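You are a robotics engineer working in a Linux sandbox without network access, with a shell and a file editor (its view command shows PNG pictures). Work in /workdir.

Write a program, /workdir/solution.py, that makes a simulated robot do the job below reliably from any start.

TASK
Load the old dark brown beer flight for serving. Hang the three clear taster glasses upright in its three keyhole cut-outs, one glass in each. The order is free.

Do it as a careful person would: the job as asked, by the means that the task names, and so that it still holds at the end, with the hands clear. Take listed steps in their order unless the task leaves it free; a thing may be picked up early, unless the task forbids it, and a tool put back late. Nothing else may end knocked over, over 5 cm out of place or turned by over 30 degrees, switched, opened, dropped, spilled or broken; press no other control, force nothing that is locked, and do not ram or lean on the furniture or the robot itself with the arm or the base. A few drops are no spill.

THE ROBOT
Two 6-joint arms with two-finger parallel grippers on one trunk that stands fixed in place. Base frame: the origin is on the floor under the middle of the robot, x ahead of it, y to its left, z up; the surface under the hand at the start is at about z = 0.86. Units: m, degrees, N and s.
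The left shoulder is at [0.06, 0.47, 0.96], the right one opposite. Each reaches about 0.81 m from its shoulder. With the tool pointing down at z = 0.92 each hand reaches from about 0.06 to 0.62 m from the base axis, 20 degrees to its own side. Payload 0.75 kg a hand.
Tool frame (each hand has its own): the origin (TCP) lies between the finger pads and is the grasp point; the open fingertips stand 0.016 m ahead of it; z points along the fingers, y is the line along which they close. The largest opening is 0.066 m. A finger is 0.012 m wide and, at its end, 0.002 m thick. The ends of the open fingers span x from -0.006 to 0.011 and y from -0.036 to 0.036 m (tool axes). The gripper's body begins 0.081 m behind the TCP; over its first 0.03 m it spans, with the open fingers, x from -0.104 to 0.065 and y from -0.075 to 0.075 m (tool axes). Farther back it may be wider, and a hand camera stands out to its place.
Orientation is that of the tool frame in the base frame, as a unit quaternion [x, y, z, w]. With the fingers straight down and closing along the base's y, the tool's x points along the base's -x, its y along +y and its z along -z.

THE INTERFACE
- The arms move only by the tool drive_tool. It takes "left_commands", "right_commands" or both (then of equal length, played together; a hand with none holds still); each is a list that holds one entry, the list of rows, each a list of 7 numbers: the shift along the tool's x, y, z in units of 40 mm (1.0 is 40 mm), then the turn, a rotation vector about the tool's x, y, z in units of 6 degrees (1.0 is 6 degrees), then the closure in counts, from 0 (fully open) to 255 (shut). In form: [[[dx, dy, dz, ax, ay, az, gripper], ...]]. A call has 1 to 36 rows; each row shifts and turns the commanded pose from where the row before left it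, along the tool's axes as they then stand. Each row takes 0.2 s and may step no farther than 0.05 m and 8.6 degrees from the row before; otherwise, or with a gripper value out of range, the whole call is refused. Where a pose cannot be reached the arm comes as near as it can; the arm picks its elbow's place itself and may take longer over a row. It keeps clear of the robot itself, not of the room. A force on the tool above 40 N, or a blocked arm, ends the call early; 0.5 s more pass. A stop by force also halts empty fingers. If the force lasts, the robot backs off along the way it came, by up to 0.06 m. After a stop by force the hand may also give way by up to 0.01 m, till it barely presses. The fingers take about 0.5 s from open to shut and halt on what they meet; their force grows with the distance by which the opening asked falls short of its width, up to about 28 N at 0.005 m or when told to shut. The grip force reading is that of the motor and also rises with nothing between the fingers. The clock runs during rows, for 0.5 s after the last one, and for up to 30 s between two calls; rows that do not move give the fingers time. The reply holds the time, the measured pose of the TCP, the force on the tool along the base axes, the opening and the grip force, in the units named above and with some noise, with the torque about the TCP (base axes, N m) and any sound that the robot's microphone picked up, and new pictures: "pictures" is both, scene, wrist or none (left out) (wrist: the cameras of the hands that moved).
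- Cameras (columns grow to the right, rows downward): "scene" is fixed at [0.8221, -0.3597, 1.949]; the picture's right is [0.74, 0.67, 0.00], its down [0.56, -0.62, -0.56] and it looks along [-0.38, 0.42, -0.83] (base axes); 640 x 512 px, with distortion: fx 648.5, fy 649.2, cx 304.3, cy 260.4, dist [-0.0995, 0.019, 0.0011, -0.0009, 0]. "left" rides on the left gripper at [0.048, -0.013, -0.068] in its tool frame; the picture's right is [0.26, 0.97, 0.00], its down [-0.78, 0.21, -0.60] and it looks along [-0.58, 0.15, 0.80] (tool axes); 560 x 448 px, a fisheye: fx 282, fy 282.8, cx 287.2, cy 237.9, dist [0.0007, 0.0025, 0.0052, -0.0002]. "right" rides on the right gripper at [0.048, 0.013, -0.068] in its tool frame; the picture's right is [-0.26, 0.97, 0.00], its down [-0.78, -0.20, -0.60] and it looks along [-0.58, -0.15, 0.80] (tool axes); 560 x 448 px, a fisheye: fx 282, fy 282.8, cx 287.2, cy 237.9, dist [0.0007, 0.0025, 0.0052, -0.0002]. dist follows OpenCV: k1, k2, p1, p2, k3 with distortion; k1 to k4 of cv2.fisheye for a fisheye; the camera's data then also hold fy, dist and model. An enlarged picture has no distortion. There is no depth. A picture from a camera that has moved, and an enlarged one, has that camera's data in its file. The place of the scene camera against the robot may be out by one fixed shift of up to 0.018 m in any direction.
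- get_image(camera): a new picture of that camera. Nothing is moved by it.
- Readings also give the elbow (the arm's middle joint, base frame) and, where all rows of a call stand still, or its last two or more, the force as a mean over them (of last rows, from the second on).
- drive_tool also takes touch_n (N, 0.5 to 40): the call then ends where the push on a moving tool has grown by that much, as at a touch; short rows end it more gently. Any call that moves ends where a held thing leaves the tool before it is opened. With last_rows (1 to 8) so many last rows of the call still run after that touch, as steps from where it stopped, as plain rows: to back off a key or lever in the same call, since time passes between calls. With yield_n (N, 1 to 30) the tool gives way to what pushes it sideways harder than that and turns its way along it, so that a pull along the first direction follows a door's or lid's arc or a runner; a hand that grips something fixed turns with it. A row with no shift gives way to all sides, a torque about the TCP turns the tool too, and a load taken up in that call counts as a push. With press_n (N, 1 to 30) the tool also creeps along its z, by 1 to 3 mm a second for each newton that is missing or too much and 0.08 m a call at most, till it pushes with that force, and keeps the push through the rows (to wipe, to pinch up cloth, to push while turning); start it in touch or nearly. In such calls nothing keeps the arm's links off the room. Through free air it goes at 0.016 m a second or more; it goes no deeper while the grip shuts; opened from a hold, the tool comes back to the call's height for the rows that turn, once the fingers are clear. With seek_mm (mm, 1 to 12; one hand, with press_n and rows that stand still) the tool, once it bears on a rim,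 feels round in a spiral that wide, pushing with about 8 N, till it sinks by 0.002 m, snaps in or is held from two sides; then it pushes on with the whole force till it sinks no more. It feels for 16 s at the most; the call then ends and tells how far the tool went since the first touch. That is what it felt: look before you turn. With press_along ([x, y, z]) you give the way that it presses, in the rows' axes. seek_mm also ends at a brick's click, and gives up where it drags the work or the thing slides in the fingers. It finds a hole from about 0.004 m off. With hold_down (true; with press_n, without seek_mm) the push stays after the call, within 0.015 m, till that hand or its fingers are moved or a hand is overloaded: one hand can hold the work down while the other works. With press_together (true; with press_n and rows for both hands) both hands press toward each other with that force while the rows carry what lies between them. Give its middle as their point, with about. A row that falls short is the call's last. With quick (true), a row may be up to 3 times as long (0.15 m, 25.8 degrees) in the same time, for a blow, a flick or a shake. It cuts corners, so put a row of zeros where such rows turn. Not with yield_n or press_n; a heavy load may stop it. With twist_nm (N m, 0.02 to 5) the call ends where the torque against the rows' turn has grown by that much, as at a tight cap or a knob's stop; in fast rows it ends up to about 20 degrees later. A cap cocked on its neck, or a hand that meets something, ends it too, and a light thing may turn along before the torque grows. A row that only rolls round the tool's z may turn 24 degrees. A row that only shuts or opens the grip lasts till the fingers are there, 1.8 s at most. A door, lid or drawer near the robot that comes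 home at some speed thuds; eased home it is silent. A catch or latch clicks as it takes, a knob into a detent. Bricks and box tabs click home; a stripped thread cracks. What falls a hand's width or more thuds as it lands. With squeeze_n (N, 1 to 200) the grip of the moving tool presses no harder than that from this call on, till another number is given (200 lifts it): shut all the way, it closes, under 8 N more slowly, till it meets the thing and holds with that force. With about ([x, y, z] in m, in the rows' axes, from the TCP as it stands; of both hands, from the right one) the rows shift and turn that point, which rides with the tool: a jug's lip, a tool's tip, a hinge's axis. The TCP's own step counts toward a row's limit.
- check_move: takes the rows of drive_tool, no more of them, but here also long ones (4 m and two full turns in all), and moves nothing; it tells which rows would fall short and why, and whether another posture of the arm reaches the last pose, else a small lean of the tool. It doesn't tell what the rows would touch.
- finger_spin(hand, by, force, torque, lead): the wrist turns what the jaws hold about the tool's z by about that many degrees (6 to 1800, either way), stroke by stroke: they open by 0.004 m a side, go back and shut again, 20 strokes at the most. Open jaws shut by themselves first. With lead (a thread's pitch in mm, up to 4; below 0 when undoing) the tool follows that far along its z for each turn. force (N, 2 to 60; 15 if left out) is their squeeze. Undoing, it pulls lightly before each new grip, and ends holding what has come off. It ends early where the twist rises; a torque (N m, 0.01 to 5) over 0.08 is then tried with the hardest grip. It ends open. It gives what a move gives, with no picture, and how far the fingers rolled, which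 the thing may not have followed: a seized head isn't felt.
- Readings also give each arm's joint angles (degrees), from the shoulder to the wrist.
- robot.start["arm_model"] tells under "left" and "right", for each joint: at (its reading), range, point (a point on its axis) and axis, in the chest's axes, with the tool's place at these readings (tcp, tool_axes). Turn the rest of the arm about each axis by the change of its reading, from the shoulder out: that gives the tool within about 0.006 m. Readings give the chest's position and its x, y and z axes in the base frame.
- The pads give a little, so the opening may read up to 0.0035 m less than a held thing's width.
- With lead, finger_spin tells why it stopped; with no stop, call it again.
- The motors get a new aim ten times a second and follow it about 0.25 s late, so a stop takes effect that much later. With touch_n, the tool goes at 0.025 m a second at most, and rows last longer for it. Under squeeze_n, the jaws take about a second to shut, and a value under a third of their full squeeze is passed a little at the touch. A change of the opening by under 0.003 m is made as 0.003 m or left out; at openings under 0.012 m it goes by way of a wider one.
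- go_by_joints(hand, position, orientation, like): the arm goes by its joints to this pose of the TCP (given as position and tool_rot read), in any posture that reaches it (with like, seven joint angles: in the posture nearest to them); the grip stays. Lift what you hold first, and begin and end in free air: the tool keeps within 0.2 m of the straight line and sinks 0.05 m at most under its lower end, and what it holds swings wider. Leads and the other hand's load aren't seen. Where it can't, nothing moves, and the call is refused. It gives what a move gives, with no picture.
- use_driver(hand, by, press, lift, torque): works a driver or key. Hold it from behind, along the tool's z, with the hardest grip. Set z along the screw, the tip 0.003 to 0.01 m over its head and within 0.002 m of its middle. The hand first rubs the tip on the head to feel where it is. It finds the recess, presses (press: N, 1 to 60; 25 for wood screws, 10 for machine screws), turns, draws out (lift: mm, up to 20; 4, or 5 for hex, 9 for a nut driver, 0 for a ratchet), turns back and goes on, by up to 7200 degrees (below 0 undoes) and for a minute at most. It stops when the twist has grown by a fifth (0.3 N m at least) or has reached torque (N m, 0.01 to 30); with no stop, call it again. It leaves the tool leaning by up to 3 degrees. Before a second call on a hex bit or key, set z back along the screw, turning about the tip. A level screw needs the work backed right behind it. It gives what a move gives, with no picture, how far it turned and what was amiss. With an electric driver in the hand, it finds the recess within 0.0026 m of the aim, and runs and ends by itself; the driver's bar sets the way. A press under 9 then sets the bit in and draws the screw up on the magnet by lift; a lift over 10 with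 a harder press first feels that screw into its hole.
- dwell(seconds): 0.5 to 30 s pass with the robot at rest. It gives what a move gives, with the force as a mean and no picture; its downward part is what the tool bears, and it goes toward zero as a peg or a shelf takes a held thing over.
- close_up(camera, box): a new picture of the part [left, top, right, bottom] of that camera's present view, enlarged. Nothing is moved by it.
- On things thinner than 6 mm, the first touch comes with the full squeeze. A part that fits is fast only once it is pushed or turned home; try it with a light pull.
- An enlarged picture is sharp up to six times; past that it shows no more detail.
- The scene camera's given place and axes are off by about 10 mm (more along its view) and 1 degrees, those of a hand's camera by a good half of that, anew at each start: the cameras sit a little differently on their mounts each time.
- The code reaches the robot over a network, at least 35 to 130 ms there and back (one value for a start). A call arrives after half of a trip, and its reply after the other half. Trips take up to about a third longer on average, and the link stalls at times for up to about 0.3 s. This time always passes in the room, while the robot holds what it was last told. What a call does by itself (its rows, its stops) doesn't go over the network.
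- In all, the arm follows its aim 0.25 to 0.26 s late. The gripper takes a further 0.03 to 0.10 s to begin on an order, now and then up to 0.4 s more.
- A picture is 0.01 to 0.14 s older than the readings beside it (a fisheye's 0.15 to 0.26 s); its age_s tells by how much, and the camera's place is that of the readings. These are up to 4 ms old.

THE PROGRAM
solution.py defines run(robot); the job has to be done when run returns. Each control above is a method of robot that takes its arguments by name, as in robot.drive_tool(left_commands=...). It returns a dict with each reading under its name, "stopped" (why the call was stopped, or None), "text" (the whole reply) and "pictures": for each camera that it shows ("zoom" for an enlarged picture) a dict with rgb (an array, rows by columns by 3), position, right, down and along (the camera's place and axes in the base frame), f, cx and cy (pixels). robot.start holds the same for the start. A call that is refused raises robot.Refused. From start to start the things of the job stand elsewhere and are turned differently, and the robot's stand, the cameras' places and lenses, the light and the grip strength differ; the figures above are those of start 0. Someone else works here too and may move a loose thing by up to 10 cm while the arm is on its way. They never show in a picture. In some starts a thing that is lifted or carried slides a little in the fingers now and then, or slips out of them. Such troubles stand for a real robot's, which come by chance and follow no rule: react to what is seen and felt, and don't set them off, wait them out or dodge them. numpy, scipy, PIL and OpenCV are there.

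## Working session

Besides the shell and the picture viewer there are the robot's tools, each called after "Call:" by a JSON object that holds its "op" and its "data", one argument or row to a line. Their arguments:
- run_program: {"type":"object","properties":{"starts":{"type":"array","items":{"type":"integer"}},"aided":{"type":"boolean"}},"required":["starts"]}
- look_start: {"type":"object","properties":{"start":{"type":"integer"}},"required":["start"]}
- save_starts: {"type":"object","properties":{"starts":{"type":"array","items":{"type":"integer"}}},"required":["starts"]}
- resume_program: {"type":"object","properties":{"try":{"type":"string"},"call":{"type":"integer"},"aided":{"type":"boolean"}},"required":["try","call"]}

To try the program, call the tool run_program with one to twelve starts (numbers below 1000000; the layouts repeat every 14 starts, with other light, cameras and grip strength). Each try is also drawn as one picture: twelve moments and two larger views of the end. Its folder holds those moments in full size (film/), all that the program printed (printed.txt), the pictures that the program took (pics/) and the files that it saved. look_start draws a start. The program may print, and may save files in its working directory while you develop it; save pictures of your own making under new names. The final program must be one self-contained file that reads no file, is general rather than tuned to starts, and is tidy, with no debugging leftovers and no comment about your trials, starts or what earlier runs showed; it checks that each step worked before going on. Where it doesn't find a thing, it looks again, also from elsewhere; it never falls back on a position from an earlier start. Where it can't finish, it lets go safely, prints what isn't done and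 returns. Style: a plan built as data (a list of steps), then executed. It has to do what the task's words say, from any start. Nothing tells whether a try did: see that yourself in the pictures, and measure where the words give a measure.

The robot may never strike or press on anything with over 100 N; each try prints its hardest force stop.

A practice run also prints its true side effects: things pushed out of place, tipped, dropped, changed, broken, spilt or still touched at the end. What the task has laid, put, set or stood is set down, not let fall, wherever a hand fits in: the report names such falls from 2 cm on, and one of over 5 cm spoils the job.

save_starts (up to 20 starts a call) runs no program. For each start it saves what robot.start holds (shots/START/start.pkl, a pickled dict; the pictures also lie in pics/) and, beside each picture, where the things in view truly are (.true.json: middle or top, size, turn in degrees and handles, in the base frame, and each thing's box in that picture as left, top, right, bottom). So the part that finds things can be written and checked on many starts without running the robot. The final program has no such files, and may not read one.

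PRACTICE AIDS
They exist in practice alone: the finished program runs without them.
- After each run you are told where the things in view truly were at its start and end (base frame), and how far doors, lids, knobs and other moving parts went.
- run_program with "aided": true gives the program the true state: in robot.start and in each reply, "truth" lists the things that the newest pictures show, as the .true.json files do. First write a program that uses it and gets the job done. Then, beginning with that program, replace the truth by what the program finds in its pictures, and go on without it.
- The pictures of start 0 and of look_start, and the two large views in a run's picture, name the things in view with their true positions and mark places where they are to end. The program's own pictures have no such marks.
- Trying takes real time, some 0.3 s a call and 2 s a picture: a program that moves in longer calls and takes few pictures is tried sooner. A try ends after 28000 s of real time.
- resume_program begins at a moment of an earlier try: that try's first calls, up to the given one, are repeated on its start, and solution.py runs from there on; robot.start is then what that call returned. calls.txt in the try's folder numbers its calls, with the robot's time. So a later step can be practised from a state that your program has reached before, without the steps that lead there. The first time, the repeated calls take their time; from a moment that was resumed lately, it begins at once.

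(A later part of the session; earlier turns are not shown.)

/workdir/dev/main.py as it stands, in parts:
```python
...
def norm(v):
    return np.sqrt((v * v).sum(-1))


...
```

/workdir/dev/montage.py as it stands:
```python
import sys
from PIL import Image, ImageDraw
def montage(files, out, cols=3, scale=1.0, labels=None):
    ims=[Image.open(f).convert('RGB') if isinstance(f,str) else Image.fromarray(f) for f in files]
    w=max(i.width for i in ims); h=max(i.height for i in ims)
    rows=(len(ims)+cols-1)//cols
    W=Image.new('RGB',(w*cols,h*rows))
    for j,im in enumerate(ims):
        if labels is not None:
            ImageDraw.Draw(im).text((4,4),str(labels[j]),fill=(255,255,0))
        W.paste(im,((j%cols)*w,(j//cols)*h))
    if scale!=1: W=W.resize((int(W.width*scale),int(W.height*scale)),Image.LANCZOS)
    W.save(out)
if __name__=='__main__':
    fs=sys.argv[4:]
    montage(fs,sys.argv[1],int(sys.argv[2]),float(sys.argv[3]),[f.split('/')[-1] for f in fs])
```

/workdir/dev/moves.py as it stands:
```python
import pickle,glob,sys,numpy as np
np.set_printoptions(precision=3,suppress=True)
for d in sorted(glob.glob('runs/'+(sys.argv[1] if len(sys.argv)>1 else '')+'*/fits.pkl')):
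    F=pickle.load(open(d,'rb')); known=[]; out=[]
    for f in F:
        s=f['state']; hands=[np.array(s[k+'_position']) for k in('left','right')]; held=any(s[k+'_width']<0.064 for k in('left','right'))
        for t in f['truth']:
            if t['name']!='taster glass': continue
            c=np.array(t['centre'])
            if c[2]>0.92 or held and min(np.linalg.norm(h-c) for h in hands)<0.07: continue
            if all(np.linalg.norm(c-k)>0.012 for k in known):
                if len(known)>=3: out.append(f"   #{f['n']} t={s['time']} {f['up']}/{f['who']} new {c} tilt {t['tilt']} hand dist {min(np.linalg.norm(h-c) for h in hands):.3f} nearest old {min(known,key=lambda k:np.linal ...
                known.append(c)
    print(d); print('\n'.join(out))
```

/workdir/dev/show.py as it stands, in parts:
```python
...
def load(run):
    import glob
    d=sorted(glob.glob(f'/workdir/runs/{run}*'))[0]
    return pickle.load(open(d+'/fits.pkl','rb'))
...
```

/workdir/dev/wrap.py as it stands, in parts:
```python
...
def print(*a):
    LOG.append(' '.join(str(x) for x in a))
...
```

```bash
cd /workdir; cat > dev/summ.py <<'E'
"""summ.py prefix: per run, final tilts, flight push, low scores"""
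import pickle,glob,sys,re,numpy as np
np.set_printoptions(precision=0,suppress=True)
for d in sorted(glob.glob('runs/'+sys.argv[1]+'*/fits.pkl'),key=lambda d:int(re.search(r'start(\d+)',d)[1])):
    F=pickle.load(open(d,'rb')); hung={}; fl=[]; low={}; push=[]; last=None
    for f in F:
        for t in f['truth']:
            if t['name']=='old beer flight': fl.append(t['centre'][:2])
            if t['name']=='taster glass' and 0.955<t['centre'][2]<0.975 and fl and abs(t['centre'][0]-fl[-1][0]+0.031)<0.02: hung[round((t['centre'][1]-fl[-1][1])/0.09)]=t['tilt']
        k=f['up']+'/'+f['who']
        if f['who'] in('see_glass','see_load','see_flight','inspect'): low[f['who']]=min(low.get(f['who'],1),f['fit'][0])
        if f['up']=='take':
            c=f['fit'][1]+0.0525*f['fit'][2][:,2]; T=[t for t in f['truth'] if t['name']=='taster glass']
            if T:
                t=np.array(min(T,key=lambda t:np.linalg.norm(t['centre']-c))['centre'])
                if last is not None and 0.0025<np.linalg.norm(t-last)<0.02: push.append(f"#{f['n']}:{np.linalg.norm(t-last)*1000:.0f}")
                last=t
        else: last=None
    print(d.split('/')[1],'tilts',[hung.get(k) for k in(1,0,-1)],'flight',(np.array(fl[-1])-fl[0])*1000 if fl else None,'low',{k[4:]:round(float(v),2) for k,v in low.items()},'push',*push)
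E
python dev/summ.py 013; python dev/moves.py 013 | grep -v let_go | cut -c1-150; grep -B3 -A1 "not seen" runs/013_start3/log.txt | cut -c1-200; awk '/STEP hang right/{p=1} p' runs/013_start13/log.txt | cut -c1-190 | head -24
```

```text
013_start0 tilts [0, 0, 1] flight [ 0. -1.] low {'flight': 0.32, 'glass': 0.38, 'load': 0.48, 'ect': 0.48} push
013_start1 tilts [2, 1, 0] flight [0. 0.] low {'flight': 0.31, 'glass': 0.42, 'load': 0.51, 'ect': 0.52} push
013_start2 tilts [0, 2, 2] flight [0. 0.] low {'flight': 0.38, 'glass': 0.38, 'load': 0.46, 'ect': 0.43} push
013_start3 tilts [2, 0, 0] flight [0. 0.] low {'flight': 0.25, 'glass': 0.23, 'load': 0.46, 'ect': 0.28} push #114:7 #190:6
013_start6 tilts [1, 10, 2] flight [0. 0.] low {'flight': 0.45, 'glass': 0.36, 'load': 0.44, 'ect': 0.45} push #117:4
013_start9 tilts [3, 0, 5] flight [-1.  0.] low {'flight': 0.25, 'glass': 0.39, 'load': 0.45, 'ect': 0.41} push
013_start10 tilts [1, 0, 1] flight [0. 0.] low {'flight': 0.39, 'glass': 0.4, 'load': 0.48, 'ect': 0.47} push #173:5
013_start11 tilts [1, 0, 1] flight [0. 0.] low {'flight': 0.4, 'glass': 0.34, 'load': 0.41, 'ect': 0.48} push
013_start12 tilts [1, 0, 1] flight [0. 0.] low {'flight': 0.44, 'glass': 0.11, 'load': 0.49, 'ect': 0.5} push #53:8
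013_start13 tilts [1, 5, 1] flight [-3.  3.] low {'flight': 0.4, 'glass': 0.47, 'load': 0.5, 'ect': 0.58} push #211:4
runs/013_start0/fits.pkl
   #160 t=273.4 take/see_glass new [0.424 0.263 0.913] tilt 0 hand dist 0.138 nearest old [0.391 0.212 0.913]
runs/013_start1/fits.pkl
   #31 t=75.3 take/see_glass new [0.337 0.243 0.913] tilt 0 hand dist 0.086 nearest old [0.35  0.194 0.913]
runs/013_start10/fits.pkl
   #28 t=73.1 take/see_glass new [0.33  0.257 0.913] tilt 0 hand dist 0.113 nearest old [0.353 0.19  0.913]
   #32 t=85.1 survey/find_flight new [0.323 0.278 0.913] tilt 0 hand dist 0.541 nearest old [0.33  0.257 0.913]
runs/013_start11/fits.pkl

runs/013_start12/fits.pkl
   #28 t=72.1 take/see_glass new [0.367 0.237 0.913] tilt 0 hand dist 0.126 nearest old [0.441 0.289 0.913]
runs/013_start13/fits.pkl
runs/013_start2/fits.pkl
   #138 t=256.7 take/see_glass new [0.425 0.224 0.913] tilt 0 hand dist 0.163 nearest old [0.418 0.3   0.913]
runs/013_start3/fits.pkl
   #28 t=73.5 take/see_glass new [0.527 0.291 0.913] tilt 0 hand dist 0.184 nearest old [0.447 0.275 0.913]
runs/013_start6/fits.pkl
   #91 t=173.2 take/see_glass new [ 0.381 -0.072  0.913] tilt 0 hand dist 0.147 nearest old [ 0.405 -0.016  0.913]
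runs/013_start9/fits.pkl

  #86 t=164.3 let_go/see_glass rGlass s=0.48 d=[1.6 2.4 0.6] tilt=[ 0.  -0.1] E=[ 6.8  8.4 -1.4] true=[0.601, 0.01, 0.963] 0
  #89 t=169.9 inspect/see_flight Flight s=0.68 d=[-4.   2.1  2.4] tilt=[-0.3 -0.3] E=[-1.7 10.6 -1.4] true=[0.633, 0.1] -90.0
  #89 t=169.9 hang/inspect rGlass s=0.28 d=[-0.8 -6.5  0.9] tilt=[1.  3.6] E=[ 1.3  4.2 -3.6] true=[0.601, 0.01, 0.963] 0
#89 Looking again, because the glass is not seen in its keyhole.
  #92 t=180.8 survey/find_flight Flight s=0.65 d=[3.  2.8 1.5] tilt=[-0.2  0.1]
STEP hang right #222
  #224 t=376.6 check_load/see_load rGlass s=0.50 d=[ 0.9  0.1 -0.6] tilt=[-0.2 -0.6] E=[ 3.1 -5.4 -4. ] true=[0.45, 0.022, 1.06] 2 w=[0.0659, 0.0586]
  #225 t=376.6 hang/find_flight Flight s=0.80 d=[ 5.8 -1.5  1. ] tilt=[-0.4  0.3] E=[-5.2  2.9  1. ] true=[0.63, 0.103] -91.0
     move right calls=1 miss=[ 0.2 -0.1 -0.7] w=0.0586 J=[-60.0, 38.8, 74.9] F=[-11.3, -17.8, -4.1]
  #227 t=379.8 check_load/see_load rGlass s=0.50 d=[ 0.1 -0.2 -0.3] tilt=[-0.1  0.1] E=[ 2.6 -6.1 -3.5] true=[0.471, 0.023, 1.044] 2 w=[0.0659, 0.0586]
  #227 t=379.8 hang/see_flight Flight s=0.48 d=[ 9.2 -9.3 -0.3] tilt=[-1.5 -0.3] E=[ 4.1 -6.4 -0.3] true=[0.63, 0.103] -91.0
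     move right calls=1 miss=[0.3 0.5 0.3] w=0.0586 J=[-60.4, 37.1, 73.7] F=[-14.3, -18.7, -4.2]
  #229 t=382.7 check_load/see_load rGlass s=0.55 d=[-0.2  0.2 -0. ] tilt=[ 0.  -0.1] E=[ 2.3 -6.3 -3.3] true=[0.51, 0.018, 1.037] 0 w=[0.0659, 0.0586]
  #229 t=382.7 hang/see_flight Flight s=0.42 d=[ 1.7 -0.8  1.2] tilt=[-0.1 -0.3] E=[ 0.6 -3.9 -2.8] true=[0.63, 0.103] -91.0
     move right calls=2 miss=[ 0.1 -0.6 -1.5] w=0.0586 J=[-45.3, 37.0, 54.7] F=[6.3, 9.7, -4.8]
  #233 t=389.7 check_load/see_load rGlass s=0.57 d=[-0.3 -0.2  0.3] tilt=[ 0.7 -0.1] E=[ 3.5 -5.7 -0.3] true=[0.595, 0.014, 1.025] 1 w=[0.0659, 0.0586]
STEP lower right #233
     move right calls=2 miss=[-1.3 -0.2 -0.8] w=0.0582 J=[-53.5, 32.1, 64.6] F=[-17.1, -21.9, -1.7]
  #236 t=393.8 lower/see_load rGlass s=0.56 d=[0.1 0.7 2.2] tilt=[-0.2 -0.8] E=[ 2.9 -6.8 -1.6] true=[0.594, 0.016, 0.991] 0 w=[0.0659, 0.0582]
     move right calls=1 miss=[ 0.7 -2.5  2.8] w=0.0582 J=[-58.3, 29.9, 69.8] F=[3.2, 2.5, 5.2]
  #238 t=396.9 lower/see_load rGlass s=0.63 d=[0.7 0.9 0.9] tilt=[-0.6 -0.5] E=[ 3.5 -6.7 -1.8] true=[0.596, 0.014, 0.965] 0 w=[0.0659, 0.0582]
     move right calls=1 miss=[ 0.7 -2.9 -0.5] w=0.0582 J=[-57.8, 30.3, 69.6] F=[-16.1, -22.4, 0.2]
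  #240 t=398.8 lower/see_load rGlass s=0.65 d=[0.4 0.4 0.1] tilt=[-0.3 -0.3] E=[ 3.1 -7.5 -1.9] true=[0.596, 0.014, 0.961] 1 w=[0.0659, 0.0582]
  #242 t=400.9 let_go/see_load rGlass s=0.61 d=[ 0.4 -1.2 -0.7] tilt=[ 0.6 -0.5] E=[ 3.5 -7.6 -1.4] true=[0.596, 0.014, 0.96] 1 w=[0.0659, 0.0659]
     move right calls=3 miss=[-0.4 -0.1 -0.1] w=0.0659 J=[-57.3, 30.0, 69.2] F=[-3.2, -2.7, 2.2]
     move right calls=1 miss=[-1.   0.9  2.2] w=0.0659 J=[-69.3, 28.6, 83.6] F=[15.2, 19.0, -2.9]
  #247 t=408.2 let_go/see_glass rGlass s=0.47 d=[ 0.4 -0.7 -1.8] tilt=[1.  0.1] E=[ 4.  -7.2 -2.9] true=[0.596, 0.014, 0.96] 1
  #250 t=414.3 inspect/see_flight Flight s=0.59 d=[-7.1  9.3  5.7] tilt=[-1.  -0.6] E=[-6.9  5.   2.2] true=[0.63, 0.103] -91.0
  #250 t=414.3 hang/inspect rGlass s=0.58 d=[ 0.2  1.3 -0.6] tilt=[-0.7 -1.2] E=[-3.4 -0.  -1.6] true=[0.596, 0.014, 0.96] 1
```

```bash
cd /workdir; awk '/STEP lower/{n++} n==2' runs/013_start6/log.txt | cut -c1-190 | head -22;  echo; awk '/STEP lower/{n++} n==2' runs/013_start13/log.txt | cut -c1-190 | head -18; echo;  awk '/STEP lower/{n++} n==1' runs/013_start9/log.txt | cut -c1-190 | head -18; grep "hangs" runs/013_start6/log.txt | tail -3 | cut -c1-170
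```

```text
STEP lower right #144
     move right calls=3 miss=[ 0.9 -0.3  0.1] w=0.0575 J=[-39.8, 30.1, 42.9] F=[-18.7, -20.3, -4.4]
  #148 t=262.3 lower/see_load rGlass s=0.54 d=[ 0.5  0.  -0.2] tilt=[-1.2 -0.3] E=[-6.6 13.5  4.3] true=[0.601, -0.038, 0.991] 1 w=[0.066, 0.0575]
     move right calls=1 miss=[ 0.8 -1.   0.7] w=0.0575 J=[-43.8, 27.5, 47.9] F=[0.3, 1.4, 7.9]
  #150 t=265.7 lower/see_load rGlass s=0.58 d=[ 0.1 -0.3 -0.3] tilt=[-0.   0.3] E=[-6.  14.3  4.3] true=[0.601, -0.039, 0.964] 1 w=[0.066, 0.0575]
  #152 t=268.0 let_go/see_load rGlass s=0.52 d=[-0.4 -0.1 -2.7] tilt=[ 0.4 -0.3] E=[-6.6 14.6  4.4] true=[0.601, -0.04, 0.96] 2 w=[0.066, 0.066]
     move right calls=1 miss=[0.2 0.3 0.7] w=0.066 J=[-43.1, 27.0, 46.7] F=[14.2, 16.6, -2.8]
     move right calls=1 miss=[ 2.8 -3.3  4.3] w=0.066 J=[-55.5, 24.3, 61.0] F=[16.0, 16.8, -2.8]
  #155 t=272.9 let_go/see_glass rGlass s=0.44 d=[-2.2  3.1 -2.7] tilt=[ 1.1 -1.2] E=[-7.9 16.9  3. ] true=[0.601, -0.04, 0.96] 2
  #158 t=278.3 inspect/see_flight Flight s=0.57 d=[ 5.5 -5.  -1.2] tilt=[ 0.4 -0.2] E=[-4.2 11.   2.7] true=[0.633, 0.05] -90.0
  #158 t=278.3 hang/inspect rGlass s=0.47 d=[ 1.6  2.8 -0.6] tilt=[-1.8 -2.7] E=[-1.8 11.6  3.2] true=[0.601, -0.04, 0.96] 2
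  #161 t=288.9 survey/find_flight Flight s=0.72 d=[ 1.1 -2.3 -4.2] tilt=[ 0.  -0.2]
  #162 t=288.9 survey/hangs Glass s=0.21 d=[ 9.9 -9.7  2.5] tilt=[-8.   8.4] E=[ 2.2 95.6 -0.6] true=[0.6, 0.05, 0.963] 10
  #163 t=288.9 survey/hangs Glass s=0.52 d=[-9.5  7.   1.1] tilt=[ 8.9 -3.6] E=[-0.2 11.4 -1.7] true=[0.6, 0.05, 0.963] 10
  #164 t=288.9 survey/hangs Glass s=0.57 d=[ 5.   0.  -5.2] tilt=[-3.5 -0.8] E=[ 3.4  7.  -4.3] true=[0.601, -0.04, 0.96] 2
  #165 t=288.9 survey/find_glasses Glass s=0.75 d=[ 2.3 -4.  -1.5] tilt=[0.2 0.3] E=[ 1.4  3.2 -2. ] true=[0.381, -0.072, 0.913] 0
STEP fetch left #165
  #168 t=302.3 fetch/see_glass rGlass s=0.57 d=[-3.7 -8.3 -1.4] tilt=[ 0.5 -0.1] E=[-2.  -4.9 -1.9] true=[0.381, -0.072, 0.913] 0
     move left calls=1 miss=[ 3.2  0.3 -1.3] w=0.066 J=[-30.0, 40.6, 50.1] F=[7.5, -18.4, 0.3]
  #170 t=304.8 take/see_glass rGlass s=0.46 d=[-1.4 -2.5 -0.1] tilt=[-0.1 -0.3] E=[-3.1 -7.8 -1.8] true=[0.381, -0.072, 0.913] 0
     move left calls=1 miss=[-0.1 -1.1 -2.5] w=0.066 J=[-67.7, 29.1, 88.4] F=[0.4, -2.2, 5.5]
  #172 t=307.9 take/see_glass rGlass s=0.45 d=[-5.2  1.4 -2.9] tilt=[ 2.3 -0.1] E=[-6.2 -6.6 -4.7] true=[0.381, -0.072, 0.913] 0

STEP lower left #173
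     move left calls=1 miss=[ 1.   0.9 -0.2] w=0.0579 J=[-59.2, 28.7, 72.4] F=[0.4, -1.6, 4.4]
  #175 t=300.8 lower/see_load rGlass s=0.59 d=[ 0.2 -0.5  0.2] tilt=[-0.6  1. ] E=[ 7.5 13.8 -3.2] true=[0.6, 0.194, 0.991] 1 w=[0.0579, 0.0659]
     move left calls=1 miss=[1.2 1.6 1. ] w=0.0579 J=[-65.9, 26.7, 79.8] F=[-1.2, 0.2, 4.4]
  #177 t=304.0 lower/see_load rGlass s=0.55 d=[ 0.5 -0.7  0.2] tilt=[-0.4  0.9] E=[ 8.2 15.2 -2.5] true=[0.6, 0.193, 0.963] 1 w=[0.0579, 0.0659]
  #179 t=306.1 let_go/see_load rGlass s=0.62 d=[ 0.6  0.9 -2.5] tilt=[0.2 1.6] E=[ 7.9 14.5 -2. ] true=[0.6, 0.194, 0.959] 1 w=[0.0659, 0.0659]
     move left calls=1 miss=[-0.6 -0.5  1.9] w=0.0659 J=[-72.7, 27.7, 88.8] F=[11.6, -8.3, -4.9]
  #181 t=309.9 let_go/see_glass rGlass s=0.51 d=[ 0.5  1.5 -0.8] tilt=[0.9 0.8] E=[ 8.7 14.8 -1.6] true=[0.6, 0.194, 0.959] 1
  #184 t=315.6 inspect/see_flight Flight s=0.65 d=[-11.1 -11.7  -3.7] tilt=[0.2 0.3] E=[-4.3  2.  -7.4] true=[0.63, 0.103] -91.0
  #184 t=315.6 hang/inspect rGlass s=0.59 d=[ 1.2 -0.3 -0.8] tilt=[-1.1  0.4] E=[-0.2  7.7 -6. ] true=[0.6, 0.194, 0.959] 1
  #187 t=325.9 survey/find_flight Flight s=0.80 d=[ 6.  -1.6  0.8] tilt=[-0.4  0.2]
  #188 t=325.9 survey/hangs Glass s=0.64 d=[-0.3 -1.1  0.5] tilt=[0.9 2. ] E=[-4.9  3.1  2.4] true=[0.6, 0.194, 0.959] 1
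  #189 t=325.9 survey/hangs Glass s=0.72 d=[0.9 0.5 1.5] tilt=[-3.2  1.3] E=[-7.1  5.1  0.4] true=[0.599, 0.103, 0.962] 7
  #190 t=325.9 survey/hangs Glass s=0.32 d=[-9.1 -8.8 -3. ] tilt=[10.3  9.1] E=[ -5.3 -87.   -5.6] true=[0.599, 0.103, 0.962] 7
  #191 t=325.9 survey/find_glasses Glass s=0.73 d=[3.5 2.4 4.7] tilt=[0.4 0.6] E=[-1.2  0.9  4.2] true=[0.505, -0.168, 0.913] 0
STEP fetch right #191
  #194 t=336.6 fetch/see_glass rGlass s=0.69 d=[ 9.5  1.5 -4.4] tilt=[-1.3  0.1] E=[ 3.8 -2.3 -4.9] true=[0.505, -0.168, 0.913] 0
     move right calls=1 miss=[ 0.9 -0.8 -1.4] w=0.0659 J=[-32.4, 37.8, 54.7] F=[3.2, 3.5, 5.9]

STEP lower left #58
     move left calls=2 miss=[ 0.1  0.  -1.3] w=0.0585 J=[-47.8, 33.9, 60.1] F=[-3.7, 1.5, 1.9]
  #61 t=118.1 lower/see_load rGlass s=0.52 d=[ 0.   0.1 -0.1] tilt=[0.2 0.1] E=[ 0.5 -3.4 -1. ] true=[0.602, 0.062, 0.988] 1 w=[0.0585, 0.0659]
     move left calls=1 miss=[-0.8 -1.6  2.4] w=0.0585 J=[-53.4, 30.8, 66.6] F=[0.5, -0.7, 4.0]
  #63 t=121.2 lower/see_load rGlass s=0.55 d=[-0.5  0.3  0.2] tilt=[0.4 0.2] E=[ 0.6 -3.4 -0.6] true=[0.601, 0.06, 0.963] 1 w=[0.0585, 0.0659]
  #65 t=123.3 let_go/see_load rGlass s=0.56 d=[-0.5 -0.6 -2.8] tilt=[-0.5  0. ] E=[ 0.5 -3.7 -1.8] true=[0.601, 0.06, 0.961] 1 w=[0.0659, 0.0659]
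     move left calls=1 miss=[1.4 0.4 3.1] w=0.0659 J=[-64.2, 30.1, 79.5] F=[16.1, -14.3, -3.3]
  #67 t=127.1 let_go/see_glass rGlass s=0.47 d=[4.9 0.6 0.1] tilt=[-4.3 -0.8] E=[ 2.1 -3.6 -1.5] true=[0.601, 0.06, 0.962] 6
  #70 t=132.5 inspect/see_flight Flight s=0.64 d=[-3.2 10.5  1.2] tilt=[-0.2 -0.9] E=[-3.3  8.9 -1.9] true=[0.632, 0.15] -90.0
  #70 t=132.5 hang/inspect rGlass s=0.41 d=[ 5.9 -4.6 -0.1] tilt=[-4.7  1.4] E=[ 0.3 -0.2 -4.2] true=[0.601, 0.06, 0.962] 6
  #73 t=143.4 survey/find_flight Flight s=0.79 d=[-1.7 -0.7 -1.4] tilt=[ 0.2 -0.1]
  #74 t=143.4 survey/hangs Glass s=0.19 d=[-0.  11.2 -1.7] tilt=[  4.3 -12.7] E=[ -0.  197.   -4.2] true=[0.601, 0.06, 0.962] 6
  #75 t=143.4 survey/hangs Glass s=0.16 d=[-3.5 13.1  1. ] tilt=[  2.7 -10.7] E=[ -3.8 110.7  -1. ] true=[0.601, 0.06, 0.962] 6
  #76 t=143.4 survey/hangs Glass s=0.69 d=[3.9 1.6 0.6] tilt=[-5.2 -2.2] E=[-2.4 16.9 -0.7] true=[0.601, 0.06, 0.962] 6
  #77 t=143.4 survey/find_glasses Glass s=0.70 d=[0.7 0.3 3.1] tilt=[ 0.3 -0.8] E=[-2.  12.5  2.6] true=[0.393, 0.137, 0.913] 0
  #78 t=143.4 survey/find_glasses Glass s=0.64 d=[ 0.5  1.4 -0.9] tilt=[-0.  -0.7] E=[ 1.5 15.8 -1.4] true=[0.484, -0.03, 0.913] 0
STEP fetch left #78
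  #81 t=154.0 fetch/see_glass rGlass s=0.50 d=[  6.9 -14.2  -6.2] tilt=[ 0.3 -0.4] E=[ 5.2 -0.5 -6.7] true=[0.393, 0.137, 0.913] 0
  #163 t=288.9 survey/hangs Glass s=0.52 d=[-9.5  7.   1.1] tilt=[ 8.9 -3.6] E=[-0.2 11.4 -1.7] true=[0.6, 0.05, 0.963] 10
  #164 t=288.9 survey/hangs Glass s=0.57 d=[ 5.   0.  -5.2] tilt=[-3.5 -0.8] E=[ 3.4  7.  -4.3] true=[0.601, -0.04, 0.96] 2
#221 Done: a glass hangs in each of the three keyholes.
```

```bash
cd /workdir; awk '/STEP lower/{n++} n==1' runs/013_start6/log.txt | cut -c1-190 | head -16;  echo; awk '/STEP hang/{n++} n==2' runs/013_start13/log.txt | cut -c1-190 | head -40; grep -n "Looking" runs/013_start13/log.txt
```

```text
STEP lower left #64
     move left calls=1 miss=[-0.4  0.6 -2.4] w=0.0592 J=[-49.1, 31.3, 63.3] F=[2.0, -3.1, 3.9]
  #66 t=127.0 lower/see_load rGlass s=0.48 d=[-1.3 -0.7 -0.5] tilt=[-0.1  0.3] E=[-5.5 -4.6  3.4] true=[0.597, 0.051, 0.986] 1 w=[0.0592, 0.066]
     move left calls=1 miss=[ 0.6 -0.1  6.8] w=0.0592 J=[-54.5, 28.8, 69.3] F=[2.9, -3.3, 8.2]
  #68 t=130.3 lower/see_load rGlass s=0.56 d=[ 0.3 -0.4 -0.7] tilt=[-1.5  0.6] E=[-5.2 -4.6  2. ] true=[0.599, 0.05, 0.968] 1 w=[0.0592, 0.066]
     move left calls=1 miss=[ 1.4 -0.2  4.5] w=0.0592 J=[-51.5, 29.3, 66.5] F=[-14.0, 14.9, -0.6]
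  #70 t=132.5 lower/see_load rGlass s=0.58 d=[ 0.2 -0.4 -0.5] tilt=[-0.4  0.6] E=[-5.3 -4.5  2.9] true=[0.6, 0.05, 0.965] 0 w=[0.0592, 0.066]
     move left calls=1 miss=[ 1.4 -0.2  3.1] w=0.0592 J=[-52.8, 29.1, 67.2] F=[10.1, -9.4, 6.6]
  #73 t=136.3 let_go/see_load rGlass s=0.55 d=[ 4.2 -0.   7.1] tilt=[ 0.2 -0.3] E=[-4.6 -4.6  3.5] true=[0.6, 0.05, 0.964] 1 w=[0.066, 0.066]
     move left calls=1 miss=[-0.9  0.1  0.2] w=0.066 J=[-62.0, 28.2, 79.0] F=[13.3, -16.1, -2.3]
  #75 t=140.3 let_go/see_glass rGlass s=0.40 d=[-1.3 -2.1 -9.3] tilt=[3.9 1.9] E=[-2.5 -4.7 -4.9] true=[0.6, 0.05, 0.963] 10
  #78 t=146.1 inspect/see_flight Flight s=0.53 d=[6.5 8.2 2.4] tilt=[-0.2 -0.2] E=[-1.   4.2  3.3] true=[0.632, 0.05] -90.0
  #78 t=146.1 hang/inspect rGlass s=0.45 d=[-11.   -0.2   4.3] tilt=[10.6  0. ] E=[-2.8  0.6  4.2] true=[0.6, 0.05, 0.963] 10
  #81 t=157.4 survey/find_flight Flight s=0.75 d=[ 2.2 -3.7 -5.9] tilt=[-0.  -0.2]
  #82 t=157.4 survey/hangs Glass s=0.23 d=[  6.9 -10.4  -0.7] tilt=[-9.2  8.1] E=[-1.1 93.3 -3.9] true=[0.6, 0.05, 0.963] 10
  #83 t=157.4 survey/hangs Glass s=0.56 d=[-8.7  6.6 -0.5] tilt=[ 8.3 -3.6] E=[ 1.   9.6 -3.2] true=[0.6, 0.05, 0.963] 10

STEP hang left #162
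  #164 t=283.9 check_load/see_load rGlass s=0.54 d=[-0.8 -0.   0.7] tilt=[ 1.2 -0. ] E=[ 6.4 11.  -3.5] true=[0.449, 0.188, 1.059] 1 w=[0.0586, 0.0659]
  #165 t=283.9 hang/find_flight Flight s=0.83 d=[ 5.9 -1.6  0.7] tilt=[-0.2  0.2] E=[-5.1  2.8  0.7] true=[0.63, 0.103] -91.0
     move left calls=1 miss=[ 0.  -0.8  3.7] w=0.0586 J=[-61.1, 37.9, 77.7] F=[-10.7, 9.1, -2.8]
  #167 t=287.3 check_load/see_load rGlass s=0.50 d=[-1.1  0.2  0.4] tilt=[0.4 0.7] E=[ 7.2 12.5 -3.4] true=[0.466, 0.184, 1.049] 1 w=[0.0586, 0.0659]
  #167 t=287.3 hang/see_flight Flight s=0.47 d=[12.6 14.8 -3.7] tilt=[0.4 0.9] E=[ 6.5 17.2 -3.7] true=[0.63, 0.103] -91.0
     move left calls=2 miss=[-0.7 -2.  -1.2] w=0.0586 J=[-60.2, 34.5, 76.6] F=[-10.0, 10.1, -4.0]
  #170 t=291.7 check_load/see_load rGlass s=0.55 d=[ 1.1  0.5 -0.1] tilt=[-0.5  0.4] E=[ 7.2 12.4 -2.8] true=[0.512, 0.194, 1.035] 1 w=[0.0586, 0.0659]
  #170 t=291.7 hang/see_flight Flight s=0.40 d=[ 2.8 -0.2  0.6] tilt=[-0.1  0.1] E=[ 7.3 13.9 -3.4] true=[0.63, 0.103] -91.0
     move left calls=1 miss=[ 0.2 -0.2 -1.1] w=0.0579 J=[-50.0, 31.7, 62.6] F=[-15.2, 7.8, -2.8]
  #173 t=297.6 check_load/see_load rGlass s=0.59 d=[-1.2 -2.5  0.7] tilt=[-0.1  2.1] E=[ 6.4 12.8 -3.6] true=[0.599, 0.193, 1.029] 2 w=[0.0579, 0.0659]
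STEP lower left #173
     move left calls=1 miss=[ 1.   0.9 -0.2] w=0.0579 J=[-59.2, 28.7, 72.4] F=[0.4, -1.6, 4.4]
  #175 t=300.8 lower/see_load rGlass s=0.59 d=[ 0.2 -0.5  0.2] tilt=[-0.6  1. ] E=[ 7.5 13.8 -3.2] true=[0.6, 0.194, 0.991] 1 w=[0.0579, 0.0659]
     move left calls=1 miss=[1.2 1.6 1. ] w=0.0579 J=[-65.9, 26.7, 79.8] F=[-1.2, 0.2, 4.4]
  #177 t=304.0 lower/see_load rGlass s=0.55 d=[ 0.5 -0.7  0.2] tilt=[-0.4  0.9] E=[ 8.2 15.2 -2.5] true=[0.6, 0.193, 0.963] 1 w=[0.0579, 0.0659]
  #179 t=306.1 let_go/see_load rGlass s=0.62 d=[ 0.6  0.9 -2.5] tilt=[0.2 1.6] E=[ 7.9 14.5 -2. ] true=[0.6, 0.194, 0.959] 1 w=[0.0659, 0.0659]
     move left calls=1 miss=[-0.6 -0.5  1.9] w=0.0659 J=[-72.7, 27.7, 88.8] F=[11.6, -8.3, -4.9]
  #181 t=309.9 let_go/see_glass rGlass s=0.51 d=[ 0.5  1.5 -0.8] tilt=[0.9 0.8] E=[ 8.7 14.8 -1.6] true=[0.6, 0.194, 0.959] 1
  #184 t=315.6 inspect/see_flight Flight s=0.65 d=[-11.1 -11.7  -3.7] tilt=[0.2 0.3] E=[-4.3  2.  -7.4] true=[0.63, 0.103] -91.0
  #184 t=315.6 hang/inspect rGlass s=0.59 d=[ 1.2 -0.3 -0.8] tilt=[-1.1  0.4] E=[-0.2  7.7 -6. ] true=[0.6, 0.194, 0.959] 1
  #187 t=325.9 survey/find_flight Flight s=0.80 d=[ 6.  -1.6  0.8] tilt=[-0.4  0.2]
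  #188 t=325.9 survey/hangs Glass s=0.64 d=[-0.3 -1.1  0.5] tilt=[0.9 2. ] E=[-4.9  3.1  2.4] true=[0.6, 0.194, 0.959] 1
  #189 t=325.9 survey/hangs Glass s=0.72 d=[0.9 0.5 1.5] tilt=[-3.2  1.3] E=[-7.1  5.1  0.4] true=[0.599, 0.103, 0.962] 7
  #190 t=325.9 survey/hangs Glass s=0.32 d=[-9.1 -8.8 -3. ] tilt=[10.3  9.1] E=[ -5.3 -87.   -5.6] true=[0.599, 0.103, 0.962] 7
  #191 t=325.9 survey/find_glasses Glass s=0.73 d=[3.5 2.4 4.7] tilt=[0.4 0.6] E=[-1.2  0.9  4.2] true=[0.505, -0.168, 0.913] 0
STEP fetch right #191
  #194 t=336.6 fetch/see_glass rGlass s=0.69 d=[ 9.5  1.5 -4.4] tilt=[-1.3  0.1] E=[ 3.8 -2.3 -4.9] true=[0.505, -0.168, 0.913] 0
     move right calls=1 miss=[ 0.9 -0.8 -1.4] w=0.0659 J=[-32.4, 37.8, 54.7] F=[3.2, 3.5, 5.9]
  #196 t=339.3 take/see_glass rGlass s=0.73 d=[-1.9 -3.5 -0.2] tilt=[0.1 0.1] E=[ 0.8 -5.7 -6.3] true=[0.505, -0.168, 0.913] 0
     move right calls=1 miss=[-0.3  1.5  0.7] w=0.0659 J=[-102.4, 34.2, 126.8] F=[1.8, 1.8, 6.6]
  #198 t=343.7 take/see_glass rGlass s=0.62 d=[ -0.9 -14.1  -6.3] tilt=[2.2 1.7] E=[  2.  -18.2 -12.6] true=[0.505, -0.168, 0.913] 0
     move right calls=1 miss=[-0.1 -1.2 -0.1] w=0.0659 J=[-120.4, 40.6, 146.4] F=[2.8, 2.3, 6.5]
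  #200 t=346.1 take/see_glass rGlass s=0.57 d=[-0.4 -6.1  0.8] tilt=[1.4 2.1] E=[  3.4 -21.9  -9.8] true=[0.505, -0.168, 0.913] 0
     move right calls=1 miss=[-0.3 -0.9 -0.1] w=0.0659 J=[-124.4, 40.0, 149.2] F=[-10.6, -9.3, 2.5]
  #202 t=348.0 take/see_glass rGlass s=0.55 d=[1.4 1.1 0.8] tilt=[0.3 0.1] E=[  5.1 -20.8  -7.5] true=[0.505, -0.168, 0.913] 0
     move right calls=1 miss=[-1.  -0.2  0.1] w=0.0659 J=[-125.1, 37.3, 147.6] F=[-10.4, -8.1, 2.2]
  #204 t=350.1 take/see_glass rGlass s=0.58 d=[-3.   1.3  0.5] tilt=[1.9 0.1] E=[  3.7 -19.4  -6.7] true=[0.505, -0.168, 0.913] 0
     move right calls=4 miss=[ 0.6 -0.4  0.7] w=0.0659 J=[-125.0, 32.6, 144.8] F=[11.0, 8.8, -5.6]
  #209 t=356.0 take/see_glass rGlass s=0.61 d=[-2.1  2.4  0.6] tilt=[ 1.1 -0. ] E=[  2.2 -17.1  -5.1] true=[0.505, -0.168, 0.913] 0
38:#49 Looking again, because the glass has slid in the fingers.
```

```bash
cd /workdir; python - <<'E'
import re,glob,numpy as np
for key in ('hang/inspect','survey/hangs'):
    rows=[]
    for f in glob.glob('runs/01[23]*/log.txt'):
        for l in open(f):
            if key in l:
                m=re.search(r's=(\S+) d=\[(.*?)\] tilt=\[(.*?)\] E=\[(.*?)\] true=\[.*\] (\d+)',l)
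                if m:
                    E=np.array(m[4].split(),float); t=np.hypot(*map(float,m[3].split()))
                    rows.append((np.linalg.norm(E)<35,int(m[5]),round(t,1),float(m[1])))
    print(key,'true:',sorted([(r[1],float(r[2])) for r in rows if r[0] and (r[1]>=3 or r[2]>3.5)]),'n',sum(r[0] for r in rows),'lowest',sorted(r[3] for r in rows if r[0])[:8],'false',sorted(r[3] for r in rows if not r[0])[-8:])
E
python dev/show.py 013_start3 86 89 93 94 95
```

```text
hang/inspect true: [(0, 3.7), (1, 3.7), (1, 4.0), (2, 4.5), (2, 4.8), (3, 2.6), (3, 2.7), (4, 16.9), (5, 7.0), (5, 8.3), (6, 4.9), (7, 7.9), (8, 7.3), (10, 10.6)] n 48 lowest [0.28, 0.35, 0.41, 0.42, 0.43, 0.43, 0.45, 0.45] false []
survey/hangs true: [(0, 3.7), (0, 3.7), (0, 3.8), (0, 4.1), (0, 4.2), (0, 4.4), (0, 7.1), (1, 3.6), (1, 3.6), (1, 3.8), (1, 4.1), (1, 4.2), (1, 5.4), (1, 5.6), (1, 5.6), (2, 3.6), (3, 3.5), (3, 4.1), (4, 4.5), (4, 6.6), (5, 4.1), (5, 4.8), (5, 5.4), (6, 5.6), (7, 3.5), (7, 6.3), (10, 9.0), (10, 9.2), (10, 9.6)] n 60 lowest [0.52, 0.52, 0.54, 0.54, 0.56, 0.57, 0.57, 0.58] false [0.36, 0.36, 0.36, 0.36, 0.37, 0.37, 0.37, 0.41]
```

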